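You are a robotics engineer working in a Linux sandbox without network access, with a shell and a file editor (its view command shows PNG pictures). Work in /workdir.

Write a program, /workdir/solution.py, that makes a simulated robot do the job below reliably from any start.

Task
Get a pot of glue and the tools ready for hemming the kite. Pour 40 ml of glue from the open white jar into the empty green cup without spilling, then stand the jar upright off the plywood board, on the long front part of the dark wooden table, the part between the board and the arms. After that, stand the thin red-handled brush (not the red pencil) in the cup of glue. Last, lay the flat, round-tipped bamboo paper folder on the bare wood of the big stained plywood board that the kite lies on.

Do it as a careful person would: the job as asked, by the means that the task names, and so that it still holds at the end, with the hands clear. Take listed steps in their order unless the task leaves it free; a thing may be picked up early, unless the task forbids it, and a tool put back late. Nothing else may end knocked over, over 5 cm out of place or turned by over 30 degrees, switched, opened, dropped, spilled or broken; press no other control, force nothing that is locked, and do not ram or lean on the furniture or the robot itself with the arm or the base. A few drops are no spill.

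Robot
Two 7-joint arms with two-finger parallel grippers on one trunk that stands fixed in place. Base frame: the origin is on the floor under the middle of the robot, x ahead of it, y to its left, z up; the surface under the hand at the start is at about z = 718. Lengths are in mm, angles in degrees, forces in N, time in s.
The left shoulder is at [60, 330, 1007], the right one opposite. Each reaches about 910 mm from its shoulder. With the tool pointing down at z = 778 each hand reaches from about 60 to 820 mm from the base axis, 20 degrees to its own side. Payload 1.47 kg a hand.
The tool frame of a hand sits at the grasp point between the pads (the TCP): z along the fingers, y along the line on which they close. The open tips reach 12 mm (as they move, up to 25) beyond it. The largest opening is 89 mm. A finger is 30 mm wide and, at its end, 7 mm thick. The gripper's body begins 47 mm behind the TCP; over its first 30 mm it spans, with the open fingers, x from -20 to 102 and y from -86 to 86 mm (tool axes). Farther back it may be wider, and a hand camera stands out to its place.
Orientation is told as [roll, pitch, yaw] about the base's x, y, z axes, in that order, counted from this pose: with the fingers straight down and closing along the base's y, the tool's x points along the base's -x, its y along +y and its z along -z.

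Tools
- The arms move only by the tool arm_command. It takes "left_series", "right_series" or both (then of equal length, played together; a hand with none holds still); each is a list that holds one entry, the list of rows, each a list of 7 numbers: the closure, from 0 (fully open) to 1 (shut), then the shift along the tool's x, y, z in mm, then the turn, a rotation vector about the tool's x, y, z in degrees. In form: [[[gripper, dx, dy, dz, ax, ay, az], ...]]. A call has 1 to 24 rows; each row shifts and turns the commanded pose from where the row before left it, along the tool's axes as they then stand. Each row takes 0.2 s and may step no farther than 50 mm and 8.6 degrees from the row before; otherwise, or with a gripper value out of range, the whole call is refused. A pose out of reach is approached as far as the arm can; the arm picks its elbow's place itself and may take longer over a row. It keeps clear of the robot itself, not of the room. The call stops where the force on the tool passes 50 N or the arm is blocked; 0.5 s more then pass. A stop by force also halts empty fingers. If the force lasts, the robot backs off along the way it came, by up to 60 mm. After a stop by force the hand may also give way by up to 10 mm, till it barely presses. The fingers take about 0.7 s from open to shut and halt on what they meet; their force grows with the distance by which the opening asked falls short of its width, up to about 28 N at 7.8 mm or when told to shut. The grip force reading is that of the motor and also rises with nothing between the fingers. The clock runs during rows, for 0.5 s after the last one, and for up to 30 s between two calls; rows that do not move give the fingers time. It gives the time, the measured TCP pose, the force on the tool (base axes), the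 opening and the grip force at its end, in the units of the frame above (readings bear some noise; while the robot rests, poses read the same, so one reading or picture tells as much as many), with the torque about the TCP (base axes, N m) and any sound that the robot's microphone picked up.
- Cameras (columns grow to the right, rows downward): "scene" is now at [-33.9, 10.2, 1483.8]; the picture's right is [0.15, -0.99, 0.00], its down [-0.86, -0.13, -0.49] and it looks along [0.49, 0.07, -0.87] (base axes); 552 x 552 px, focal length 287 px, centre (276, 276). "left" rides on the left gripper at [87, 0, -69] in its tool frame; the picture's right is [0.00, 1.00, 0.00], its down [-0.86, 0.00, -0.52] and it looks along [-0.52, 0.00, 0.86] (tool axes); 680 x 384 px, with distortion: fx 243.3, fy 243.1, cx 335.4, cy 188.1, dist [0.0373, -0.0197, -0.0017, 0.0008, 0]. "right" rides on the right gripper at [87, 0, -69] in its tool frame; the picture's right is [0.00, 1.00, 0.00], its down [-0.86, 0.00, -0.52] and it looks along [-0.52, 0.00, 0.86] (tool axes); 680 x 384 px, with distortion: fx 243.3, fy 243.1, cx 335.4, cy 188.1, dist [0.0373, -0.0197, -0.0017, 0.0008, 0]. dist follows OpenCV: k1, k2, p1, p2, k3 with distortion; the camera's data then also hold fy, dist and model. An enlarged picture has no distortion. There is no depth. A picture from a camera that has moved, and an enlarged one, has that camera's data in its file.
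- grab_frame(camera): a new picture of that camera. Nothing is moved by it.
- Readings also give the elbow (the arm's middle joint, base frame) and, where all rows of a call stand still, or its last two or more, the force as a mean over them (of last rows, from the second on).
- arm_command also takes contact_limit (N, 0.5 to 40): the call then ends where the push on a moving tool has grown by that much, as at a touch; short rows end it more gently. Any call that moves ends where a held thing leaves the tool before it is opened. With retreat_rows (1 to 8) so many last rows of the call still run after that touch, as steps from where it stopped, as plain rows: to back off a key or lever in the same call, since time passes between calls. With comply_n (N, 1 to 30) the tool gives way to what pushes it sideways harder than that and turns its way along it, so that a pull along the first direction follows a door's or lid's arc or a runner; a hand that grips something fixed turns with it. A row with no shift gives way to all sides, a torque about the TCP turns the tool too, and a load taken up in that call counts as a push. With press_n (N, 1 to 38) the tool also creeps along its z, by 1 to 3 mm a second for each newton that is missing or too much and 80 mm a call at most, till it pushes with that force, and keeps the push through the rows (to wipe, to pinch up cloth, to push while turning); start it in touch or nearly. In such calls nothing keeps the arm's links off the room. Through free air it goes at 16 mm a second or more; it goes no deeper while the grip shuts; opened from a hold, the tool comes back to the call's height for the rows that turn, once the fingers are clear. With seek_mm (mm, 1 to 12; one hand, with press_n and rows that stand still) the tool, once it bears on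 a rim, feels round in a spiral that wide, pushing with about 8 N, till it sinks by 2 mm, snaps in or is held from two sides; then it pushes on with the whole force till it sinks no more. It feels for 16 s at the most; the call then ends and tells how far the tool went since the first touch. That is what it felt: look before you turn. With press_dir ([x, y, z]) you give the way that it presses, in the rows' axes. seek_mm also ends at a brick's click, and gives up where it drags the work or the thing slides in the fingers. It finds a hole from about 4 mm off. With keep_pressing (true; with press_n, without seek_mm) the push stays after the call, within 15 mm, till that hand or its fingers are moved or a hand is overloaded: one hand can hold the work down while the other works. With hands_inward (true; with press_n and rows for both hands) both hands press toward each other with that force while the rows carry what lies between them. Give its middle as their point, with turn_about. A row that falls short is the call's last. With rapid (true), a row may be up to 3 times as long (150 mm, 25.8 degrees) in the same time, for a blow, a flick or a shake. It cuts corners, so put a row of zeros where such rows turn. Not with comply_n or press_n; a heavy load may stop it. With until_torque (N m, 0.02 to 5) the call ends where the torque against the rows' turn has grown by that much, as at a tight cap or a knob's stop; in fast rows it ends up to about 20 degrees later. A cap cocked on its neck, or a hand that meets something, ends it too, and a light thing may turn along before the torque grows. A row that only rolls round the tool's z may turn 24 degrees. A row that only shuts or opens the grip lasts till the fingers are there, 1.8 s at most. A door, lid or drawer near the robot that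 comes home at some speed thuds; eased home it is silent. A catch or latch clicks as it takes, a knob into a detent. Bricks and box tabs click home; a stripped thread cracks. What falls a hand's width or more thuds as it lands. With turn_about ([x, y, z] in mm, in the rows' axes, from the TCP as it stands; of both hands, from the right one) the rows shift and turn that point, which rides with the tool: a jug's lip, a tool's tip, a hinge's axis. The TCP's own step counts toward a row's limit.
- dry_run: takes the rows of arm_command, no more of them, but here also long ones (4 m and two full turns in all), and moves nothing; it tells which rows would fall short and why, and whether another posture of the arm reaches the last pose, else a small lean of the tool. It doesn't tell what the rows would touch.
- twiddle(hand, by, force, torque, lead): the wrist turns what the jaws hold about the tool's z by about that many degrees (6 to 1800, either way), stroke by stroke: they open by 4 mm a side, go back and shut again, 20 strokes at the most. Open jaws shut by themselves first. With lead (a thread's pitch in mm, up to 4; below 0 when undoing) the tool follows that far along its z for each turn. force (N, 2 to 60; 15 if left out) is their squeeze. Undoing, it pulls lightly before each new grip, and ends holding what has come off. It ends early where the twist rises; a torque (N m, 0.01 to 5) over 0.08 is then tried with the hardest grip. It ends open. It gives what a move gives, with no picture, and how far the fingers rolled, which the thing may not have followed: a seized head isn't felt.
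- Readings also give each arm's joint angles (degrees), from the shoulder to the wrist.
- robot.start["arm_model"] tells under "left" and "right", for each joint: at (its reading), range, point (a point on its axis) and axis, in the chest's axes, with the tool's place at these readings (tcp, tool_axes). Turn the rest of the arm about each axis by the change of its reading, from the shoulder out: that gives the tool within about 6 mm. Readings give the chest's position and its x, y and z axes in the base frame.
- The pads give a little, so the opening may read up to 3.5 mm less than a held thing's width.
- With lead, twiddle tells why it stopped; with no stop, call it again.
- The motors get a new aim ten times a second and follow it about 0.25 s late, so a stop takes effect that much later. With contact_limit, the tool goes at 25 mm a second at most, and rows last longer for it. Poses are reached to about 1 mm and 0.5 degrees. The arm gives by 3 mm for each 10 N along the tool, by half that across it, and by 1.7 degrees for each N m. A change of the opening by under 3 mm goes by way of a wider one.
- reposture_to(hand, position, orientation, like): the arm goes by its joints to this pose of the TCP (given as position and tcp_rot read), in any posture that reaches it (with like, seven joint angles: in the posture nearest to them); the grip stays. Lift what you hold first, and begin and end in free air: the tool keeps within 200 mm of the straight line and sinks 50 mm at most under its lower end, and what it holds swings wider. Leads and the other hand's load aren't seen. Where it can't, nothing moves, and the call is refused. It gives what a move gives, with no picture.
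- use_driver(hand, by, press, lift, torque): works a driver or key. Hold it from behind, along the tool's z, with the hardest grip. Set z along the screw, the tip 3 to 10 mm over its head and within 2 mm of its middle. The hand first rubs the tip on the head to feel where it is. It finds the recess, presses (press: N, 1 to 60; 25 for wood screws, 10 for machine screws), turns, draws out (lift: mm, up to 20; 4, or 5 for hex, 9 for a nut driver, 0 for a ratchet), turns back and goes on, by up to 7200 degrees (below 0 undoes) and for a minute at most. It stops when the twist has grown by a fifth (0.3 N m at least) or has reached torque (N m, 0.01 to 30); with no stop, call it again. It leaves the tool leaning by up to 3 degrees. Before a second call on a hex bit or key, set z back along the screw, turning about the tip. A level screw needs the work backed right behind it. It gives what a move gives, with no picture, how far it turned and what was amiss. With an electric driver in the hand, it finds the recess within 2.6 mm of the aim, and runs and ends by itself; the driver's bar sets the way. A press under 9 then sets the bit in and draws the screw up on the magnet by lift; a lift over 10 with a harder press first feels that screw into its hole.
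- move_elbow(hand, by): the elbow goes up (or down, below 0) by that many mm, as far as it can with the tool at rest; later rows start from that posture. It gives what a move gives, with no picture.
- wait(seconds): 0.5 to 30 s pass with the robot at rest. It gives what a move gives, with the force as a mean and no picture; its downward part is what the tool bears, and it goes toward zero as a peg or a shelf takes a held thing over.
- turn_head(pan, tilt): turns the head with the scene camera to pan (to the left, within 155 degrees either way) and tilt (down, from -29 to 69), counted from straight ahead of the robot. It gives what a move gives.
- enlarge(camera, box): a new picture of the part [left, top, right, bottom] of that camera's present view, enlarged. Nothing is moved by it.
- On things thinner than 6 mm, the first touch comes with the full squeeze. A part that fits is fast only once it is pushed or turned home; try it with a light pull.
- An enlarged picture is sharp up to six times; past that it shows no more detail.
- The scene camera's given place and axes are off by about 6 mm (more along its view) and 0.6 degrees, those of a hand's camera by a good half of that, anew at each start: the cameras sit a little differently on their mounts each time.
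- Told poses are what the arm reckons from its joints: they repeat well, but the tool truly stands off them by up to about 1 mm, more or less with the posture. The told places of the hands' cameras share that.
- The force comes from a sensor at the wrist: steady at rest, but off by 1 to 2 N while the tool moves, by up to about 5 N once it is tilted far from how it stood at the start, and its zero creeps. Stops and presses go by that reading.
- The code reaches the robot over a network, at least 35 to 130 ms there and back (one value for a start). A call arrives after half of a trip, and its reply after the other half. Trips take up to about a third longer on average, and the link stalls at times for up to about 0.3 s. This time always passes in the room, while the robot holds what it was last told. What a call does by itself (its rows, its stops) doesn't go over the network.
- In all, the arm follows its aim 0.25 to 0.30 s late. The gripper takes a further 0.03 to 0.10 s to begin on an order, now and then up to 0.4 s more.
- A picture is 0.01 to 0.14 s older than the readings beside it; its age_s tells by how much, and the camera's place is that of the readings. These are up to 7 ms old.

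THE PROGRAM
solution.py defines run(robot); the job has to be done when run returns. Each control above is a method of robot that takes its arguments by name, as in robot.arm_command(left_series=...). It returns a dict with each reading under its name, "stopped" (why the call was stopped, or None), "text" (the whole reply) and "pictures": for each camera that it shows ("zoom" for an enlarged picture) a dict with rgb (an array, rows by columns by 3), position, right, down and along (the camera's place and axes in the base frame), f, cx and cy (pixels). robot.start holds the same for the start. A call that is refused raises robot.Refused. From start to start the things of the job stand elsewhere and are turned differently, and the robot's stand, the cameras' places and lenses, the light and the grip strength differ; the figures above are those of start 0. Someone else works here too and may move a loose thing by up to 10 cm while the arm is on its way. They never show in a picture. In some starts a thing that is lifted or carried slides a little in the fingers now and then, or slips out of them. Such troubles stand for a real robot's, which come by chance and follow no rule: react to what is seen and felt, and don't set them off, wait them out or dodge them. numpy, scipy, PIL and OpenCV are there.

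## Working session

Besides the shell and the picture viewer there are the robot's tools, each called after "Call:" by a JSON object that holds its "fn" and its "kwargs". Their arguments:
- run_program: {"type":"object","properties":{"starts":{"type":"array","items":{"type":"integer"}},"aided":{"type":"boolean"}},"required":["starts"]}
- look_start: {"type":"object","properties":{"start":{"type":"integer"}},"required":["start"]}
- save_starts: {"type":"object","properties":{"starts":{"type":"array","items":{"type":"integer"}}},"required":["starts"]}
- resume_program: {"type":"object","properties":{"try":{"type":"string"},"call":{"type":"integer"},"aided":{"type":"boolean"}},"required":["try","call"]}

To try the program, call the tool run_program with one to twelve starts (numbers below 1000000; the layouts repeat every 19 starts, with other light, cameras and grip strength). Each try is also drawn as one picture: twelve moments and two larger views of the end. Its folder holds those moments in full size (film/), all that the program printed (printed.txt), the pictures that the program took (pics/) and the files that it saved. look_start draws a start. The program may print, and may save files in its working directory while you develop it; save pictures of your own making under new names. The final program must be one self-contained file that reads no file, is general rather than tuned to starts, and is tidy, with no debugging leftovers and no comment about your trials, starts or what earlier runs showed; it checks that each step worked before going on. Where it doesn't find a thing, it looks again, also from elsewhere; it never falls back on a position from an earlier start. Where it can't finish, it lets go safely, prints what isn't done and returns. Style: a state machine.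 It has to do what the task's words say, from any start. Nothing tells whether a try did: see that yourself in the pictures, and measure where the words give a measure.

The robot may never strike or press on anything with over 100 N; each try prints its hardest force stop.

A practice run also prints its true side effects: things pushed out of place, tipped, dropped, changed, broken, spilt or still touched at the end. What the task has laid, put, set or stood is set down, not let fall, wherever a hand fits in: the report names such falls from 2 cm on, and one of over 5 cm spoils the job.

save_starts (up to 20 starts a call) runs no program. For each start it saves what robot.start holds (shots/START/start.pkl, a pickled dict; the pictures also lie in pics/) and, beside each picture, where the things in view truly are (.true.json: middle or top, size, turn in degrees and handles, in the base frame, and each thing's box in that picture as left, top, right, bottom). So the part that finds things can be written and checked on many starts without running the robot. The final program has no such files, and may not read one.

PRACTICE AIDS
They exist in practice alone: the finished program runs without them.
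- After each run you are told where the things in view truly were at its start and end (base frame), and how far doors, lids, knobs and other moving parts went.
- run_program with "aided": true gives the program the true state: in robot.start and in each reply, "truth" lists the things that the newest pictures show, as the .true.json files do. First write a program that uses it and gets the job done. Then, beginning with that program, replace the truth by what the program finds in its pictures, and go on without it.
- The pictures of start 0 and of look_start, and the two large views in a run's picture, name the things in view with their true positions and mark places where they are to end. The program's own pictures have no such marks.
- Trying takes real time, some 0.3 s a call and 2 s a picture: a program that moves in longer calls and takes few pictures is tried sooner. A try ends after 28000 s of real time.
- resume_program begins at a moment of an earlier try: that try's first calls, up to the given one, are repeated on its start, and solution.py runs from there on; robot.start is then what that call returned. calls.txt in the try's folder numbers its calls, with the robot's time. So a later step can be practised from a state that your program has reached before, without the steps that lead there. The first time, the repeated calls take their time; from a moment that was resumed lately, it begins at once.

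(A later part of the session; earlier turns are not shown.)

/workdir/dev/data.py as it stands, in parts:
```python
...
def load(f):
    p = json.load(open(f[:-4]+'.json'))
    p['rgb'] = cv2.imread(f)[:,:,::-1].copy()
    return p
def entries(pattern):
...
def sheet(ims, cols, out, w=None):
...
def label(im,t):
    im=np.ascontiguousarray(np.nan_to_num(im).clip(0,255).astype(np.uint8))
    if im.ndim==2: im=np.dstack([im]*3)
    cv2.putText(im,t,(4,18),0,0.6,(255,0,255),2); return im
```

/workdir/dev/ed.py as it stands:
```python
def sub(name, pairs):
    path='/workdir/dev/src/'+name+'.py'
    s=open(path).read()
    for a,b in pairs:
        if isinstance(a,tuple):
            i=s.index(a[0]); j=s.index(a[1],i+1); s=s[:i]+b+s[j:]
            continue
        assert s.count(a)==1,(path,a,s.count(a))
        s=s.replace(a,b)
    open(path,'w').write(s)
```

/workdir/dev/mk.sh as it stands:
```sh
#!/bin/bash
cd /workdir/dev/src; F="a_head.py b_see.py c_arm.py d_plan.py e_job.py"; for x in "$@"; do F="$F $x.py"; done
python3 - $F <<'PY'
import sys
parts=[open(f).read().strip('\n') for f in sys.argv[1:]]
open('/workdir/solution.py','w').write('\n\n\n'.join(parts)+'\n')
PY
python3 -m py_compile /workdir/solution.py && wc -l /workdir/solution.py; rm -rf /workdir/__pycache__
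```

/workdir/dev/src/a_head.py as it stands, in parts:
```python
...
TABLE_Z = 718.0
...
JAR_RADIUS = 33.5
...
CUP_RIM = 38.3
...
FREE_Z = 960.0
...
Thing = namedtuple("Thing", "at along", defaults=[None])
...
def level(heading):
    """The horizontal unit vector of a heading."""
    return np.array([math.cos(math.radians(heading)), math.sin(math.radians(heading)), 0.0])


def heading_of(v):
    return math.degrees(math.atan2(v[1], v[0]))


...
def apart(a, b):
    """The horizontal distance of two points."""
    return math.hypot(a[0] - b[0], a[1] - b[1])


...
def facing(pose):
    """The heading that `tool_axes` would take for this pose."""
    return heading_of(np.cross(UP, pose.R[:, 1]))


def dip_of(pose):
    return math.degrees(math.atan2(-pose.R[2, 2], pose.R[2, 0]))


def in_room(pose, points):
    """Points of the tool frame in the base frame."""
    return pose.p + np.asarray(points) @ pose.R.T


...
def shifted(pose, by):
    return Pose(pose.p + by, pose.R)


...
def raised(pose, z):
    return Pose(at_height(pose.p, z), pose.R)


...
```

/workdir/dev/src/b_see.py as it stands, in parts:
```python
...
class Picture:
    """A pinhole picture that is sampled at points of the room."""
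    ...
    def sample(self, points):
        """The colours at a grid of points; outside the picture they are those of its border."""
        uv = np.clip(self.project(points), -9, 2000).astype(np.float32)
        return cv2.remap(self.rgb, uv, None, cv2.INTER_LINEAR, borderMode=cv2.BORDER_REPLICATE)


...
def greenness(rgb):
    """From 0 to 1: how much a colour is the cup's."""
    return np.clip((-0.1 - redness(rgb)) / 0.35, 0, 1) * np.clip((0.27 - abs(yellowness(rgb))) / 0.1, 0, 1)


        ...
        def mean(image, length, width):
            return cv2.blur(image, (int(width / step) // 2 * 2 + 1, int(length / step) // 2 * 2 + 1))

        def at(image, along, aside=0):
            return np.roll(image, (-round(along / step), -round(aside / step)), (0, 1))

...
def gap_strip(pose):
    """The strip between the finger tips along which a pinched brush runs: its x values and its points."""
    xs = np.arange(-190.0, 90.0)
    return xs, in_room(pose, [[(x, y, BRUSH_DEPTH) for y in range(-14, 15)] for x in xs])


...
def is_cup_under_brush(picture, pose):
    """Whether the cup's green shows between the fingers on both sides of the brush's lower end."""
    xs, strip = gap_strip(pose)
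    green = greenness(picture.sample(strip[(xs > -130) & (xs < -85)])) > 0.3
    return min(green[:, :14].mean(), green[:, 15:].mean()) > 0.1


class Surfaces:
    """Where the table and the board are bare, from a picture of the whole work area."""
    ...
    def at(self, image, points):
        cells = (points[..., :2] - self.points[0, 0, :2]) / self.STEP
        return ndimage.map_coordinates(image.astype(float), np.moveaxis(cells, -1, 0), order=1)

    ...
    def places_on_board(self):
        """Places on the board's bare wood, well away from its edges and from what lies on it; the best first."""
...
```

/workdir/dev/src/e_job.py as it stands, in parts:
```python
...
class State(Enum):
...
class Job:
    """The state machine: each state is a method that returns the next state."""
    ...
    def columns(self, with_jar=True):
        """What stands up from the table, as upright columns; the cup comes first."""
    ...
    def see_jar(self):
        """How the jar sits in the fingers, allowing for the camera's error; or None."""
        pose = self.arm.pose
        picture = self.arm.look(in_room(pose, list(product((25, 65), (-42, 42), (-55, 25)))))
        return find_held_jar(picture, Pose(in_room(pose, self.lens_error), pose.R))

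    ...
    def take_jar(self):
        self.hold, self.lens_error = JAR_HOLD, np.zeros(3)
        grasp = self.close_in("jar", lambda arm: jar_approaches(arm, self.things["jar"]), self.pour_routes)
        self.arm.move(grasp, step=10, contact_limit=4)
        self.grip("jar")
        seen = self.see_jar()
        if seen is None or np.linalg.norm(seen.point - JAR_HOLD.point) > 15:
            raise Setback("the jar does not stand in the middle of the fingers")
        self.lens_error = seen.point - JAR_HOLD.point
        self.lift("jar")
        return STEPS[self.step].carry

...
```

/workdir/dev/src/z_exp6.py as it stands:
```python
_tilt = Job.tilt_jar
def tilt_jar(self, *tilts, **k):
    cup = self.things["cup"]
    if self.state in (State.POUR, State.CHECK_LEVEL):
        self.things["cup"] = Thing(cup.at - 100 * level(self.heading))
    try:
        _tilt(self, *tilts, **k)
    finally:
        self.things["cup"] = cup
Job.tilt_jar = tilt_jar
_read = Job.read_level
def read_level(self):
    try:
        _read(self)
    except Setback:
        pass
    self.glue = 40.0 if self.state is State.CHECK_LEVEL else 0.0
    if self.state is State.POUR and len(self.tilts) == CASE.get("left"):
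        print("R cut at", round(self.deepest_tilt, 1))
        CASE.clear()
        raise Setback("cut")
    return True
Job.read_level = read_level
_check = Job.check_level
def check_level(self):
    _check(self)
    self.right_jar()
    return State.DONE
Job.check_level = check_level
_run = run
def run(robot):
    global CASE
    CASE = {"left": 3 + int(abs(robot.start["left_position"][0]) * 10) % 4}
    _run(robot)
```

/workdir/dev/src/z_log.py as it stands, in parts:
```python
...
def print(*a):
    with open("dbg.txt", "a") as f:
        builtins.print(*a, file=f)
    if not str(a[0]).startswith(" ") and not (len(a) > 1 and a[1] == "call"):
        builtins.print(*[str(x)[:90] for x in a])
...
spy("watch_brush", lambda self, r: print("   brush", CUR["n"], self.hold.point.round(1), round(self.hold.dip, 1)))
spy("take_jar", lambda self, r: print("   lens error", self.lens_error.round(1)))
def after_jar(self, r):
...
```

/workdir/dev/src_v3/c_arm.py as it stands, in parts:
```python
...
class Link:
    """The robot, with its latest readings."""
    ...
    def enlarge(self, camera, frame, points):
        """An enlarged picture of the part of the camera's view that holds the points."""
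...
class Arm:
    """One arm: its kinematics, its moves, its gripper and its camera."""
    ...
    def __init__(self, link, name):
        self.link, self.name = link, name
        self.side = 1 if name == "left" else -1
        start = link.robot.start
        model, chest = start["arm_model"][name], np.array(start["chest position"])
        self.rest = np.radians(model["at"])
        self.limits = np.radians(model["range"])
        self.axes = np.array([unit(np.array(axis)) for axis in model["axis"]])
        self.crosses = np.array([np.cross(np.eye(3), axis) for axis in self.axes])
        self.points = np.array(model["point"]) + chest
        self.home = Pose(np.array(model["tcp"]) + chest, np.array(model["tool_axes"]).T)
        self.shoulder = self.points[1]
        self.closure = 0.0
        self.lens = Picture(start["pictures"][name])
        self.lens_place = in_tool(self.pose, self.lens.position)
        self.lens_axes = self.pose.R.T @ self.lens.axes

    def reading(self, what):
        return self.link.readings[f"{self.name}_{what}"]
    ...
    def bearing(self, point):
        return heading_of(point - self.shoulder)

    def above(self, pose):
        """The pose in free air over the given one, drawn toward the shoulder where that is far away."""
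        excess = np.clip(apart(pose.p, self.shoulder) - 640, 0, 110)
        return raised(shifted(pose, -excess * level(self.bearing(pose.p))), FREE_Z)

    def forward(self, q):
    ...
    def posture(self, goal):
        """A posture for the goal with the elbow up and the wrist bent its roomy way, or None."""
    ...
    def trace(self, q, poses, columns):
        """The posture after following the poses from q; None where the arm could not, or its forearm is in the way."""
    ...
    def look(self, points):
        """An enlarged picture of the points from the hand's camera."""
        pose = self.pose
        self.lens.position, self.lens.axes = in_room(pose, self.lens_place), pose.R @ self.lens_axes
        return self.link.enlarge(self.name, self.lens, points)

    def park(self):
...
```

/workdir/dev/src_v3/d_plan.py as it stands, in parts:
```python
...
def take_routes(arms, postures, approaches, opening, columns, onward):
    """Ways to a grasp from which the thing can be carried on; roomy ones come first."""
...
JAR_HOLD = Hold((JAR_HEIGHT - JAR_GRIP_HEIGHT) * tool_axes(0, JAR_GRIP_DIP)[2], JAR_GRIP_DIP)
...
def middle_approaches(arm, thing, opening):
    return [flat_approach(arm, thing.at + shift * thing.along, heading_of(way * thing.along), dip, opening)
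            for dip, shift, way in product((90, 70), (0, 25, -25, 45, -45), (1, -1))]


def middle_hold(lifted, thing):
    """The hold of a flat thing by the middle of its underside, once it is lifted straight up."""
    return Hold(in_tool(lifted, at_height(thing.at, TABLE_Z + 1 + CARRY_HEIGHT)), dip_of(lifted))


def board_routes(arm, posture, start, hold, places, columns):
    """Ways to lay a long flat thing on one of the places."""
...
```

View /workdir/pics/m.png

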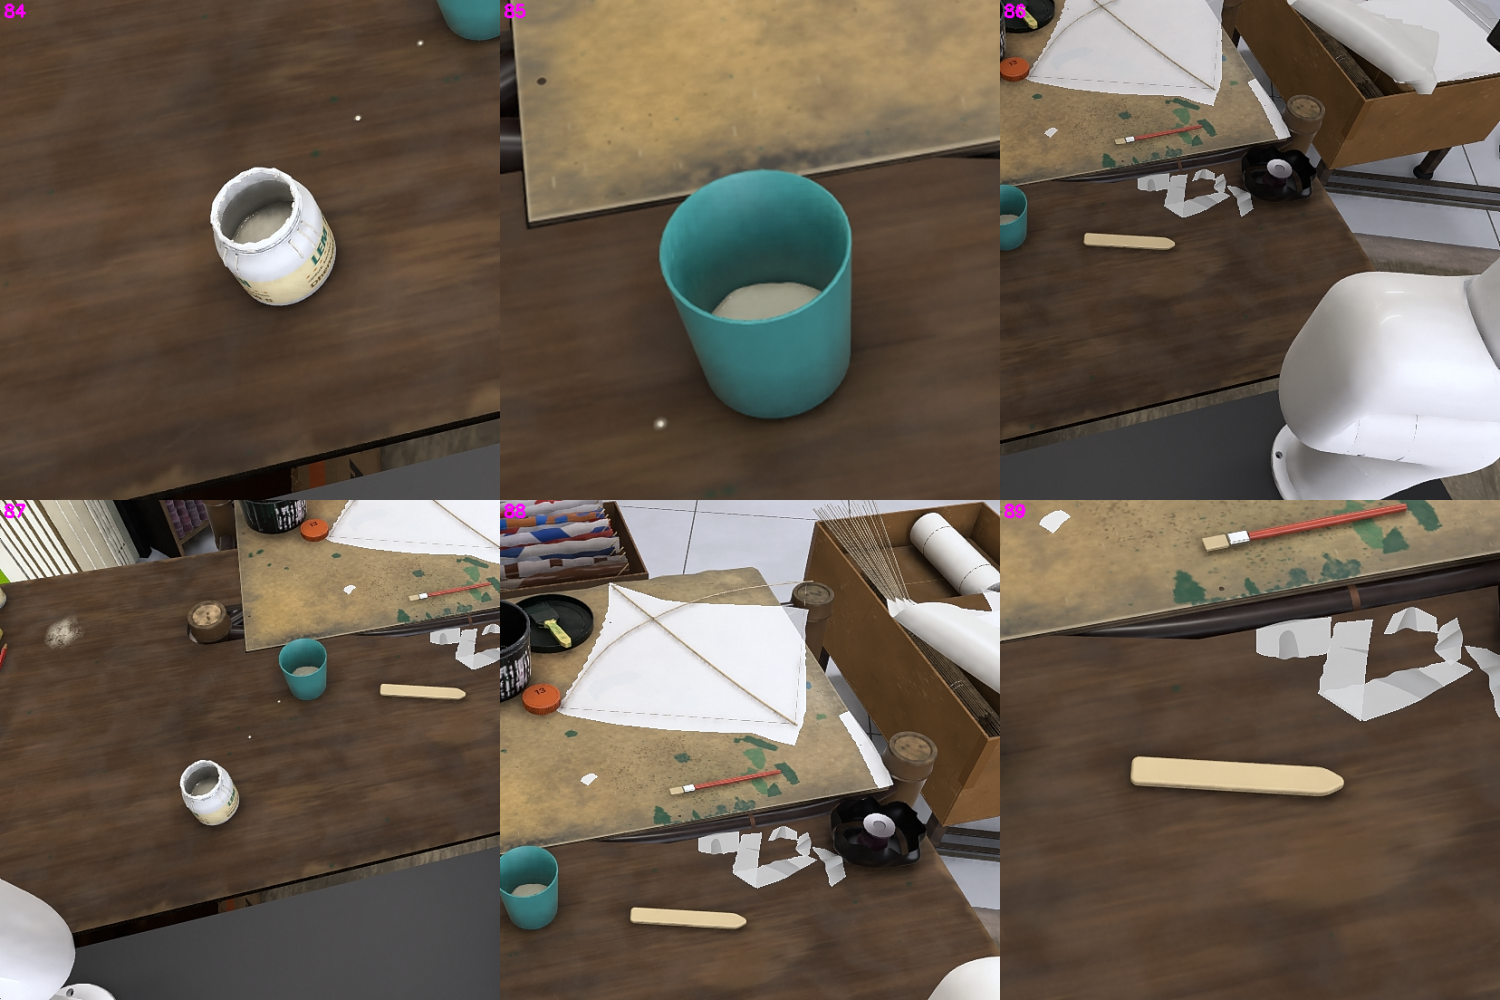

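```bash
cd /workdir && cat > dev/t7.py <<'E'
import pickle, time, types, sys
sys.path.insert(0,'/workdir/dev')
from data import *
exec(''.join(open('/workdir/dev/src/'+n+'.py').read() for n in ('a_head','b_see','c_arm','d_plan')))
e=[e for e in entries('024_start109') if e['camera']=='scene' and e['state']=='SURVEY' and e['k']==1 and e['done']>=2][1]
S=Surfaces(Picture(load(e['file'])))
robot=types.SimpleNamespace(start=pickle.load(open(f'/workdir/shots/14/start.pkl','rb')))
L=Link(robot); arms=[Arm(L,n) for n in ('right','left')]
cup=Thing(np.array([326.5,-11.,718])); t=Thing(np.array([231.,-274,725]),level(78))
lean=level(120)
cols=[(*cup.at[:2],CUP_RIM,803)]+S.columns()+[(288,221,JAR_RADIUS,812)]+[(*(cup.at + o * lean)[:2], 0.3 * o, TABLE_Z + 50 + 1.25 * o) for o in (40, 60, 80)]
pl=S.places_on_board(); app=lambda a:middle_approaches(a,t,50); on=lambda a,q,gr:board_routes(a,q,gr,middle_hold(gr,t),pl,cols)
t0=time.time()
for r in take_routes(arms,[None]*2,app,50,cols,on):
    print(r.arm.name, r.poses[0].p.round(), round(facing(r.poses[0])), round(dip_of(r.poses[0])), np.degrees(r.first_posture).round(), round(time.time()-t0,1))
print('right arm options')
a=arms[0]
for poses in app(a):
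    q=a.posture(poses[0]); qg=a.posture(poses[-1])
    print(poses[-1].p.round(), round(facing(poses[0])), round(dip_of(poses[0])), None if q is None else np.degrees(q).round(), None if qg is None else np.degrees(qg).round(), a.trace(q,poses,cols) is not None)
print(np.degrees(a.limits).round().tolist())
E
python3 dev/t7.py; grep -l "^TAKE_FOLDER" runs/*start{14,33}/dbg.txt | while read f; do echo $f; grep "^LAY_FOLDER call\|refused" $f | cut -c1-100; done
```

```text
left [ 231. -274.  960.] 78 90 [ 75.  32.  -1.  74.   1.  74. 152.] 0.2
left [ 231. -274.  960.] -102 90 [ 74.  32.   0.  74.  -0.  74. -28.] 3.4
left [ 236. -250.  960.] 78 90 [ 74.  27.  -1.  82.   1.  71. 151.] 6.1
left [ 236. -250.  960.] -102 90 [ 73.  27.   0.  82.  -0.  71. -29.] 8.6
left [ 223. -289.  960.] 78 90 [ 76.  36.  -1.  69.   1.  76. 153.] 8.7
left [ 223. -289.  960.] -102 90 [ 75.  35.   0.  69.  -0.  76. -27.] 10.9
left [ 240. -230.  960.] 78 90 [ 73.  23.  -1.  87.   0.  69. 150.] 11.2
left [ 240. -230.  960.] -102 90 [ 72.  23.   0.  87.  -0.  69. -30.] 11.6
left [ 215. -291.  960.] 78 90 [ 77.  36.  -1.  69.   1.  76. 154.] 12.3
left [ 215. -291.  960.] -102 90 [ 76.  36.   0.  69.  -0.  76. -26.] 13.4
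right [ 233. -266.  960.] -102 70 [ 35. -48.   2. 156. -12.  88. 140.] 13.6
left [ 233. -266.  960.] -102 70 [ 71.  18.   1. 101.  14.  45. -40.] 13.9
right [ 238. -242.  960.] -102 70 [ 39. -43.   1. 153. -11.  86. 144.] 14.1
left [ 238. -242.  960.] -102 70 [ 69.  14.   1. 107.  15.  43. -42.] 14.4
right [ 227. -291.  960.] -102 70 [ 30. -53.   2. 158. -13.  89. 135.] 14.6
left [ 227. -288.  960.] -102 70 [ 72.  21.   1.  97.  13.  46. -38.] 15.0
left [ 239. -238.  960.] 78 70 [ 77.  47.  -2.  49.  -8. 103. 153.] 16.7
right [ 242. -222.  960.] -102 70 [ 42. -39.   1. 151. -11.  85. 147.] 16.8
left [ 242. -222.  960.] -102 70 [ 68.  11.   1. 111.  16.  43. -43.] 17.1
left [ 218. -290.  960.] -102 70 [ 73.  21.   1.  97.  13.  45. -37.] 18.7
right arm options
[ 231. -274.  742.] 78 90 [ 18. -66.  -0. 163.  -0.  82. -60.] None False
[ 231. -274.  742.] -102 90 [ 17. -66.   0. 163.   0.  82. 120.] None False
[ 236. -250.  742.] 78 90 [ 25. -62.  -0. 162.  -0.  80. -53.] None False
[ 236. -250.  742.] -102 90 [ 24. -62.   0. 162.   0.  80. 126.] None False
[ 226. -298.  742.] 78 90 [ 11. -69.  -0. 164.  -0.  85. -67.] None False
[ 226. -298.  742.] -102 90 [ 10. -69.   0. 164.   0.  85. 112.] None False
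[ 240. -230.  742.] 78 90 [ 29. -58.  -0. 161.  -0.  77. -49.] None False
[ 240. -230.  742.] -102 90 [ 28. -58.   0. 161.   0.  77. 131.] None False
[ 222. -318.  742.] 78 90 [  5. -71.  -0. 165.  -0.  86. -73.] None False
[ 222. -318.  742.] -102 90 [  4. -71.   0. 165.   0.  86. 106.] None False
[ 229. -282.  743.] 78 70 [ -7. -74.  -4. 168.  16.  85. -87.] None False
[ 233. -266.  743.] -102 70 [ 35. -48.   2. 156. -12.  88. 140.] [ 31. -10.   0. 174. -27.  34. 157.] True
[ 235. -257.  743.] 78 70 [  2. -74.  -3. 169.  16.  81. -79.] None False
[ 238. -242.  743.] -102 70 [ 39. -43.   1. 153. -11.  86. 144.] [ 36.  -7.  -0. 170. -24.  34. 160.] True
[ 224. -306.  743.] 78 70 [-16. -73.  -4. 167.  16.  88. -96.] None False
[ 227. -291.  743.] -102 70 [ 30. -53.   2. 158. -13.  89. 135.] [ 25. -14.   0. 177. -30.  33. 155.] True
[ 239. -238.  743.] 78 70 [  9. -72.  -3. 169.  16.  77. -72.] None False
[ 242. -222.  743.] -102 70 [ 42. -39.   1. 151. -11.  85. 147.] [ 39.  -4.  -0. 167. -22.  35. 161.] True
[ 220. -326.  743.] 78 70 [ -23.  -72.   -4.  166.   16.   90. -103.] None False
[ 223. -310.  743.] -102 70 [ 26. -57.   3. 160. -13.  90. 131.] [ 50. -19. -36. 178. -49.  39. 163.] False
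[[-175.0, 175.0], [-116.0, 118.0], [-175.0, 175.0], [-3.0, 181.0], [-175.0, 175.0], [-95.0, 178.0], [-175.0, 175.0]]
runs/014_start14/dbg.txt
LAY_FOLDER call 167 t 221.9 cpu 23 left [72, 35, 0, 99, 0, 46, 151] w 21.8
runs/010_start33/dbg.txt
TAKE_FOLDER: reposture_to was refused: it found no way there; nothing moved
TAKE_FOLDER: reposture_to was refused: it found no way there; nothing moved
TAKE_FOLDER: reposture_to was refused: it found no way there; nothing moved
TAKE_FOLDER: reposture_to was refused: it found no way there; nothing moved
TAKE_FOLDER: reposture_to was refused: it found no way there; nothing moved
TAKE_FOLDER: reposture_to was refused: it found no way there; nothing moved
TAKE_FOLDER: reposture_to was refused: it found no way there; nothing moved
```

```bash
cd /workdir && cp -r dev/src dev/src_v4 && python3 - <<'E'
import sys
sys.path.insert(0,'dev')
from ed import sub
sub('b_see',[
('''    """Whether the cup's green shows between the fingers on both sides of the brush's lower end."""
    xs, strip = gap_strip(pose)
    green = greenness(picture.sample(strip[(xs > -130) & (xs < -85)])) > 0.3
    return min(green[:, :14].mean(), green[:, 15:].mean()) > 0.1
''','''    """Whether the cup's green shows between the fingers, beside the brush's lower part."""
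    xs, strip = gap_strip(pose)
    return np.mean(greenness(picture.sample(strip[(xs > -150) & (xs < -50)])) > 0.3) > 0.03
''')])
sub('c_arm',[
('''        """The pose in free air over the given one, drawn toward the shoulder where that is far away."""
        excess = np.clip(apart(pose.p, self.shoulder) - 640, 0, 110)
        return raised(shifted(pose, -excess * level(self.bearing(pose.p))), FREE_Z)
''','''        """The pose in free air over the given one, neither far from its own shoulder nor near the other."""
        other = self.shoulder * [1, -1, 1]
        inward = -np.clip(apart(pose.p, self.shoulder) - 640, 0, 110) * level(self.bearing(pose.p))
        clear = max(0.0, 240 - apart(pose.p, other)) * level(heading_of(pose.p - other))
        return raised(shifted(pose, inward + clear), FREE_Z)
'''),
('''        self.lens_axes = self.pose.R.T @ self.lens.axes
''','''        self.lens_axes = self.pose.R.T @ self.lens.axes
        self.lens_aside = 0.0
'''),
('''        """An enlarged picture of the points from the hand's camera."""
        pose = self.pose
        self.lens.position, self.lens.axes = in_room(pose, self.lens_place), pose.R @ self.lens_axes
        return self.link.enlarge(self.name, self.lens, points)
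''','''        """An enlarged picture of the points from the hand's camera, which sits `lens_aside` off its told place."""
        pose = self.pose
        self.lens.position, self.lens.axes = in_room(pose, self.lens_place), pose.R @ self.lens_axes
        picture = self.link.enlarge(self.name, self.lens, points)
        picture.position += self.lens_aside * pose.R[:, 1]
        return picture
'''),
])
sub('e_job',[
('''        self.lens_error = seen.point - JAR_HOLD.point
''','''        self.arm.lens_aside -= seen.point[1]
        self.lens_error = (seen.point - JAR_HOLD.point) * [1, 0, 1]
'''),
])
sub('z_log',[('self.lens_error.round(1))','self.lens_error.round(1), round(self.arm.lens_aside, 1))')])
E
python3 dev/t7.py | head -4; grep -n "arange(-8, 9" dev/src/b_see.py
```

```text
left [ 288. -255.  960.] 78 90 [ 69.  32.  -1.  74.   1.  74. 146.] 0.2
left [ 288. -255.  960.] -102 90 [ 69.  32.   0.  73.  -0.  74. -33.] 3.5
left [ 278. -230.  960.] 78 90 [ 70.  26.  -1.  83.   0.  71. 146.] 6.2
left [ 278. -230.  960.] -102 90 [ 69.  26.   0.  83.  -0.  71. -33.] 8.7
293:    _, dip, aside, height = best(JAR_GRIP_DIP + np.arange(-30, 31, 2), np.arange(-8, 9, 1.6), np.arange(4, 66, 2.0))
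```

```bash
cd /workdir && sed -i 's/np.arange(-8, 9, 1.6), np.arange(4, 66, 2.0))/np.linspace(-12, 12, 15), np.arange(4, 66, 2.0))/' dev/src/b_see.py && for s in 108 100; do echo == $s; grep -E "^   jar|slid|   level|lens" runs/024_start$s/dbg.txt | cut -c1-100 | sed 's/true None//; s/ None$//' | head -44 | tr -s ' ' | paste -sd'|' | fold -w 2000; done; for s in 101 102 103 104 105 106 107 109; do echo $s $(grep "   level" runs/024_start$s/dbg.txt | awk '{printf "%s:%s ", $5, $9}'); done
```

```text
== 108
 jar 20 ([51.2, 2.1, -13.7], 15)| lens error [0.2 2.1 6.9]| jar 23 ([48.8, -1.6, -19.2], 22)| jar 26 ([48.5, -1.6, -18.6], 21)| jar 31 ([46.8, -2.1, -18.9], 22)| level 33 BRING_JAR tilt 61.9 ml 0.0 True hold [ 51. 0. -20.6] 22.0| jar 36 ([46.0, -1.6, -19.5], 23)| level 37 POUR tilt 78.5 ml 0.0 True hold [ 51. 0. -20.6] 22.0| jar 39 ([45.1, -2.6, -17.8], 22)|POUR: the jar has slid in the fingers| jar 42 ([48.4, -1.6, -19.1], 22)| jar 45 ([48.5, -1.1, -18.6], 21)| jar 69 ([50.3, 1.1, -11.1], 12)| lens error [-0.7 1.1 9.5]| jar 72 ([47.9, 0.5, -18.9], 22)| jar 75 ([49.0, -0.5, -20.3], 22)| jar 80 ([47.3, -0.5, -21.6], 24)| level 82 BRING_JAR tilt 61.9 ml 0.0 True hold [ 51. 0. -20.6] 22.0| jar 85 ([46.6, -1.0, -20.7], 24)| level 86 POUR tilt 78.5 ml 0.0 True hold [ 51. 0. -20.6] 22.0| jar 88 ([47.0, -1.0, -20.9], 24)| level 89 POUR tilt 80.9 ml 0.0 True hold [ 51. 0. -20.6] 22.0| jar 91 ([46.3, -1.6, -20.1], 24)| level 92 POUR tilt 83.6 ml 10.0 True hold [ 51. 0. -20.6] 22.0| jar 94 ([46.3, -1.1, -20.1], 24)| level 95 POUR tilt 86.3 ml 14.8 True hold [ 51. 0. -20.6] 22.0| jar 97 ([45.5, -1.1, -20.7], 24)| level 98 POUR tilt 87.5 ml 17.4 True hold [ 45.5 -1.1 -20.7] 23.0| jar 100 ([45.1, -1.6, -19.1], 23)| level 101 POUR tilt 91.3 ml 19.7 True hold [ 45.5 -1.1 -20.7] 23.0|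 jar 103 ([46.0, -1.5, -19.5], 23)| level 104 POUR tilt 93.9 ml 20.8 True hold [ 45.5 -1.1 -20.7] 23.0| jar 106 ([45.4, -1.6, -19.7], 24)| level 107 POUR tilt 93.9 ml 25.6 True hold [ 45.5 -1.1 -20.7] 23.0| jar 109 ([45.4, -1.6, -19.7], 24)| level 110 POUR tilt 93.7 ml 33.2 True hold [ 45.5 -1.1 -20.7] 23.0| jar 112 ([45.1, -2.1, -19.1], 23)| level 113 POUR tilt 93.9 ml 36.1 True hold [ 45.5 -1.1 -20.7] 23.0| level 116 CHECK_LEVEL tilt 61.9 ml 42.7 True hold [ 45.5 -1.1 -20.7] 23.0| jar 119 ([48.6, -0.5, -21.1], 24)| jar 122 ([47.2, 0.5, -20.5], 24)
== 100
 jar 20 ([51.2, 1.6, -18.6], 20)| lens error [0.2 1.6 2. ]| jar 23 ([50.2, -0.5, -21.3], 23)| jar 26 ([13.5, -1.1, -0.2], 1)|BRING_JAR: the jar has slid in the fingers| jar 27 ([13.5, -1.1, -0.2], 1)| jar 31 ([20.8, 1.1, -2.7], 8)| jar 55 ([50.9, 1.6, -19.5], 21)| lens error [-0.1 1.6 1.1]| jar 58 ([51.0, -0.5, -20.6], 22)| jar 61 ([49.9, -1.0, -20.7], 22)| jar 66 ([48.7, -1.1, -22.2], 24)| level 68 BRING_JAR tilt 61.9 ml 0.0 True hold [ 51. 0. -20.6] 22.0| jar 71 ([48.2, -1.6, -22.0], 24)| level 72 POUR tilt 78.1 ml 0.0 True hold [ 51. 0. -20.6] 22.0| jar 74 ([46.4, -2.1, -21.1], 24)| level 75 POUR tilt 81.3 ml 0.3 True hold [ 51. 0. -20.6] 22.0| jar 77 ([48.0, -1.6, -21.4], 24)| level 78 POUR tilt 83.7 ml 0.0 True hold [ 51. 0. -20.6] 22.0| jar 80 ([48.2, -1.1, -22.0], 24)| level 81 POUR tilt 86.1 ml 0.0 True hold [ 51. 0. -20.6] 22.0| jar 83 ([46.1, -2.2, -20.5], 24)| level 84 POUR tilt 88.9 ml 0.0 True hold [ 51. 0. -20.6] 22.0| jar 86 ([46.1, -2.7, -20.5], 24)| level 87 POUR tilt 90.1 ml 11.3 True hold [ 46.1 -2.7 -20.5] 22.8| jar 89 ([49.0, -0.6, -23.9], 26)| level 90 POUR tilt 94.1 ml 8.5 True hold [ 46.1 -2.7 -20.5] 22.8| jar 92 ([50.3, -0.4, -23.5], 25)| level 93 POUR tilt 93.2 ml 23.1 True hold [ 50.3 -0.4 -23.5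] 23.2| jar 95 ([45.4, -1.1, -22.1], 26)| level 96 POUR tilt 93.9 ml 25.9 True hold [ 50.3 -0.4 -23.5] 23.2| jar 98 ([46.4, -2.7, -21.1], 24)| level 99 POUR tilt 93.9 ml 35.1 True hold [ 50.3 -0.4 -23.5] 23.2| level 102 CHECK_LEVEL tilt 62.0 ml 42.7 True hold [ 50.3 -0.4 -23.5] 23.2| jar 105 ([49.2, 0.0, -20.9], 23)| jar 108 ([49.3, -1.0, -22.0], 24)
101 62.0:0.0 78.7:0.0 81.1:0.3 83.6:7.6 86.0:7.6 88.5:11.3 91.4:12.6 93.7:13.1 93.9:10.1 93.7:21.6 93.7:29.0 62.4:41.7
102 62.2:0.0 78.4:0.0 81.3:0.0 83.4:0.0 86.3:0.0 88.7:0.0 91.3:2.5 94.0:8.6 93.6:24.6 94.0:32.9 94.0:36.8 61.9:39.7
103 61.8:0.0 77.9:0.0 81.2:0.0 83.8:0.0 85.9:3.7 88.8:3.2 91.1:6.8 93.9:22.2 93.9:23.9 93.9:28.8 93.5:30.0 62.2:38.5
104 61.8:0.0 78.2:0.0 81.0:0.0 83.5:6.8 86.2:9.9 88.7:14.7 91.1:14.0 94.1:22.1 94.1:26.8 93.4:32.7 93.8:33.8 62.0:42.1
105 62.1:0.0 78.6:0.0 81.1:0.0 83.6:0.0 85.9:0.0 88.7:0.0 91.3:0.0 93.7:13.1 93.7:21.3 94.0:24.7 93.7:31.1 62.0:40.9
106 62.2:0.0 78.3:0.0 81.2:0.0 83.3:0.0 86.3:0.0 89.0:0.0 91.1:6.3 94.0:5.6 93.3:20.0 94.0:14.6 94.0:22.7 61.8:40.2
107 62.3:0.0 78.5:0.0 81.0:4.7 83.4:9.6 86.3:3.3 88.6:8.5 91.2:18.0 94.2:28.9 93.6:29.5 93.6:22.5 93.7:21.8 62.2:48.5
109 62.0:0.0 78.5:0.0 81.1:0.0 83.8:0.0 85.8:11.9 88.3:17.1 91.2:21.5 93.8:21.0 93.8:25.1 93.8:27.7 93.8:30.6 62.2:40.1
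```

```bash
cd /workdir && cat > dev/u3.py <<'E'
import re,glob,ast,numpy as np,sys
H=np.array([51,0,-20.6]); quiet={}; slides=[]
for f in sorted(glob.glob('runs/0*/dbg.txt')):
    run=f.split('/')[1]
    if not (run[:3] in ('009','010','011','012','013','014','015','016','017','018','024','025','026','027')): continue
    st=None; ref=None; k=0; dirty=False
    for l in open(f):
        m=re.match(r'([A-Z_]+) call',l)
        if m:
            if m[1]!=st: k=0
            st=m[1]
        if l.startswith('   jar'):
            try:
                body=l.split(None,2)[2].strip()
                body=re.sub(r'\) (\(|None)',r'), \1',body).replace('None (','None, (').replace('None None','None, None')
                seen,true=ast.literal_eval(body)
            except Exception as x: continue
            if st=='TAKE_JAR': ref=true; dirty=False; continue
            k+=1
            if seen is None or dirty: continue
            d=np.array(seen[0])-H
            if true and ref:
                t=np.array(true[0])-ref[0]
                if np.linalg.norm(t)>3.5 or abs(true[1]-ref[1])>=2:
                    slides.append((run,st,d.round(1).tolist(),round(float(np.linalg.norm(d)),1),t.tolist(),true[1]-ref[1])); dirty=True; continue
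            elif np.linalg.norm(d)>9: dirty=True; continue
            quiet.setdefault(st if st!='BRING_JAR' else st+str(min(k,3)),[]).append(d)
for s,v in quiet.items():
    v=np.array(v); n=np.linalg.norm(v,axis=1); c=np.linalg.norm(v-v.mean(0),axis=1)
    print(s,len(v),v.mean(0).round(1),v.std(0).round(1),'norm',np.percentile(n,[50,90,99,100]).round(1),'centred',np.percentile(c,[50,90,99,100]).round(1))
for s in slides: print(s)
E
python3 dev/u3.py
```

```text
SET_JAR_DOWN 38 [ 0.1 -0.2  0.3] [1.5 0.6 0.9] norm [1.3 3.  3.8 3.8] centred [1.2 2.8 3.7 3.9]
BRING_JAR1 28 [ 0.4 -0.  -0.1] [1.1 0.5 0.8] norm [1.  2.5 3.4 3.6] centred [0.7 2.3 3.8 4. ]
BRING_JAR2 23 [ 0.2 -0.2  0.2] [1.3 0.6 0.9] norm [1.5 2.9 3.4 3.6] centred [1.4 2.6 3.4 3.5]
BRING_JAR3 19 [-1.1 -0.7 -0.1] [1.5 0.7 0.9] norm [1.7 3.9 4.8 5. ] centred [1.1 2.9 3.7 3.8]
POUR 129 [-2.3 -0.9 -0.2] [1.5 0.7 0.9] norm [2.3 5.3 6.4 7. ] centred [1.6 3.1 4.2 5. ]
('015_start0', 'BRING_JAR', [-2.4, -1.6, -0.5], 2.9, [-1.0, 0.0, 0.0], 2)
('015_start2', 'BRING_JAR', [-43.0, -2.2, 11.0], 44.4, [-41.0, 1.0, 11.0], -3)
('015_start3', 'POUR', [0.8, 1.0, 2.2], 2.5, [1.0, 0.0, 5.0], -1)
('016_start3', 'BRING_JAR', [-1.7, 0.6, -1.4], 2.3, [-1.0, 0.0, 0.0], 2)
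('017_start0', 'BRING_JAR', [-5.0, -1.1, -0.3], 5.1, [-3.0, 1.0, 1.0], 3)
('017_start0', 'SET_JAR_DOWN', [-1.1, -0.5, 4.4], 4.6, [-3.0, 0.0, 4.0], 0)
('018_start0', 'BRING_JAR', [-6.5, 0.0, 1.3], 6.6, [-6.0, 1.0, 1.0], 0)
('018_start0', 'BRING_JAR', [-2.5, 0.5, 2.0], 3.2, [-4.0, 0.0, -1.0], -3)
```

```bash
cd /workdir && python3 - <<'E'
import sys
sys.path.insert(0,'dev')
from ed import sub
sub('e_job',[('np.linalg.norm(hold.point - self.hold.point) > 5.5','np.linalg.norm(hold.point - self.hold.point) > 7.5')])
E
cat dev/s5.py; grep -E "^   jar" runs/024_start107/dbg.txt | cut -c1-60 | paste -sd' ' | tr -s ' '
```

```text
import sys; sys.path.insert(0,'/workdir/dev')
from data import *
exec(''.join(open('/workdir/dev/src/'+n+'.py').read() for n in ('a_head','b_see','c_arm','d_plan')))
R={}
for e in entries(sys.argv[1]):
    r=R.setdefault(e['run'],dict(pour=[],rest=[],head=[],hand=[]))
    if 'tag' in e and e['tag'][:4]=='POUR': r['pour']=[e['tag'].split()[-1]]
    if 'tag' in e and e['tag'][:4]=='CHEC': r['rest'].append(e['tag'].split()[-1])
    if e['done'] in (1,2) and any(f[0]=='cup' and f[2] for f in e.get('finds',[])) and (e['camera']!='scene' or e['k']>1):
        P=Picture(load(e['file'])); at=np.array([f[2] for f in e['finds'] if f[0]=='cup' and f[2]][0])
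        rim=find_rim(P,at+CUP_HEIGHT*UP)
        if rim is None: continue
        g=glue_in_cup(P,rim); d=P.position-rim
        if g is not None: r['head' if e['camera']=='scene' else 'hand'].append(f"{g:.0f}"+('' if e['camera']=='scene' else f"@{math.degrees(math.atan2(apart(P.position,rim),d[2])):.0f}"))
for k,r in R.items(): print(k,*[f"{a}={','.join(b)}" for a,b in r.items()])
 jar 20 ([52.3, -8.0, -22.7], 24) None jar 23 ([51.3, -0.5, -21.2], 22) None jar 26 ([52.4, 0.5, -21.2], 22) None jar 31 ([51.0, 0.0, -20.6], 22) None jar 36 ([51.5, 0.5, -21.9], 23) None jar 39 ([50.4, 0.5, -21.9], 24) None jar 42 ([50.2, 0.0, -21.3], 23) None jar 45 ([49.8, -0.5, -22.2], 24) None jar 48 ([50.4, 0.0, -21.9], 24) None jar 51 ([48.9, 0.0, -21.8], 24) None jar 54 ([50.0, 0.0, -22.8], 24) None jar 57 ([49.5, -0.6, -21.5], 24) None jar 60 ([48.9, 0.0, -21.8], 24) None jar 63 ([49.9, -0.6, -20.7], 22) None jar 70 ([52.6, 1.0, -20.7], 22) None jar 73 ([53.0, 0.5, -20.9], 22) None
```

```bash
cd /workdir && python3 dev/s5.py '024*'; python3 - <<'E'
import sys; sys.path.insert(0,'/workdir/dev')
from data import *
ims=[]
for e in entries('024*'):
    if 'tag' in e and e['tag'][:4]=='CHEC':
        im=cv2.imread(e['file'])[:,:,::-1]
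        h,w=im.shape[:2]; im=im[:,max(0,w//2-200):w//2+200]
        ims.append(label(im,e['run'][-3:]+' '+e['tag'].split()[-1]))
sheet(ims,5,'pics/m.png',1600)
E
```

```text
024_start100 pour=35.1 rest=42.7 head=45,45 hand=45@32
024_start101 pour=29.0 rest=41.7 head=32,45 hand=47@41,48@32
024_start102 pour=36.8 rest=39.7 head=37,49 hand=45@32
024_start103 pour=30.0 rest=38.5 head=37,37,37,46 hand=43@35
024_start104 pour=33.8 rest=42.1 head=42,46 hand=46@34
024_start105 pour=31.1 rest=40.9 head=38,44 hand=47@34
024_start106 pour=22.7 rest=40.2 head=31,46 hand=46@33
024_start107 pour=21.8 rest=48.5 head=32,32,31 hand=52@31,52@31,52@31,53@31,53@31,53@31,53@32,52@32,52@32,52@32,53@31,52@32,52@32,52@32
024_start108 pour=36.1 rest=42.7 head=48,48,48 hand=48@28,49@31,49@30,49@29,49@28,49@30,49@31,49@27,49@27,49@27,49@30,49@30,49@30,49@30
024_start109 pour=30.6 rest=40.1 head=40,42 hand=48@30
```

View /workdir/pics/m.png

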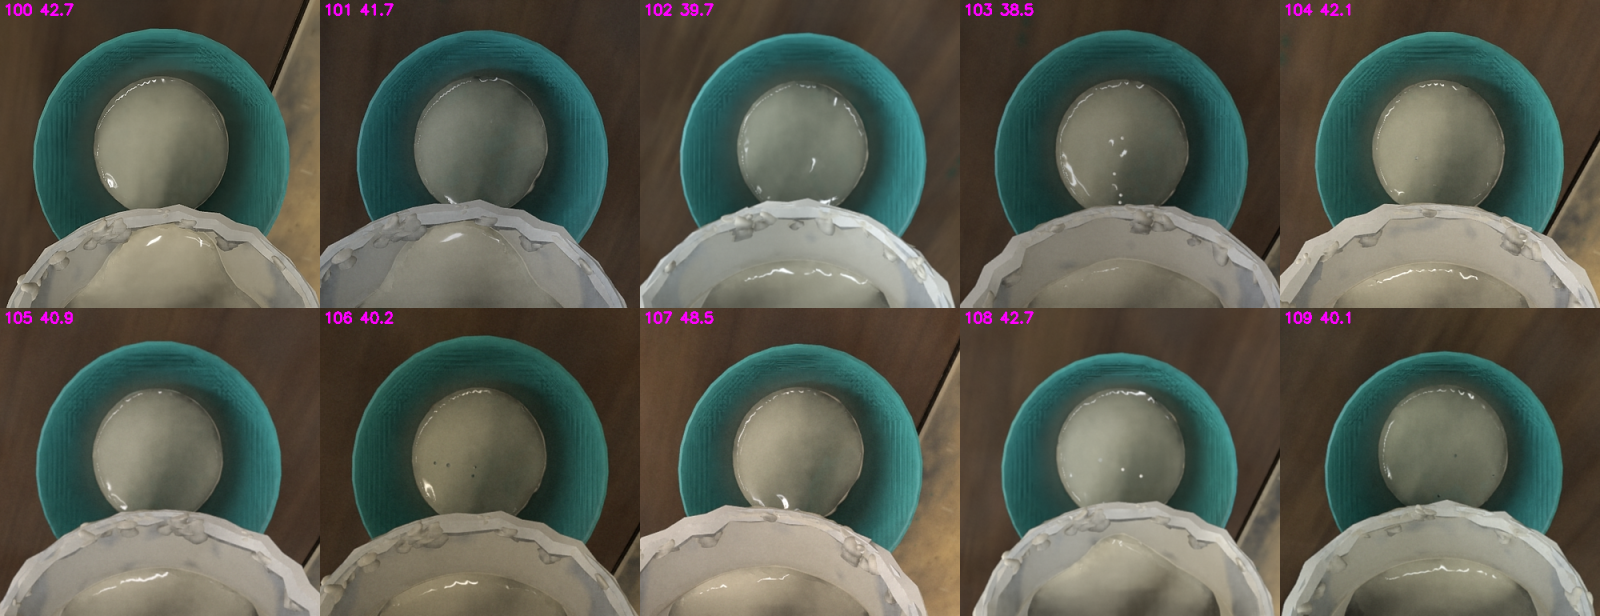

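```bash
cd /workdir && python3 - <<'E'
s=open('dev/src/z_exp6.py').read()
s=s.replace('''    CASE = {"left": 3 + int(abs(robot.start["left_position"][0]) * 10) % 4}\n''','    CASE = {}\n')
s+='''
_watch = Job.watch_jar
def watch_jar(self):
    if self.state is State.POUR:
        self.see_jar()
    else:
        _watch(self)
Job.watch_jar = watch_jar
'''
open('dev/src/z_exp7.py','w').write(s)
E
dev/mk.sh z_log z_exp7
```

```text
1756 /workdir/solution.py
```

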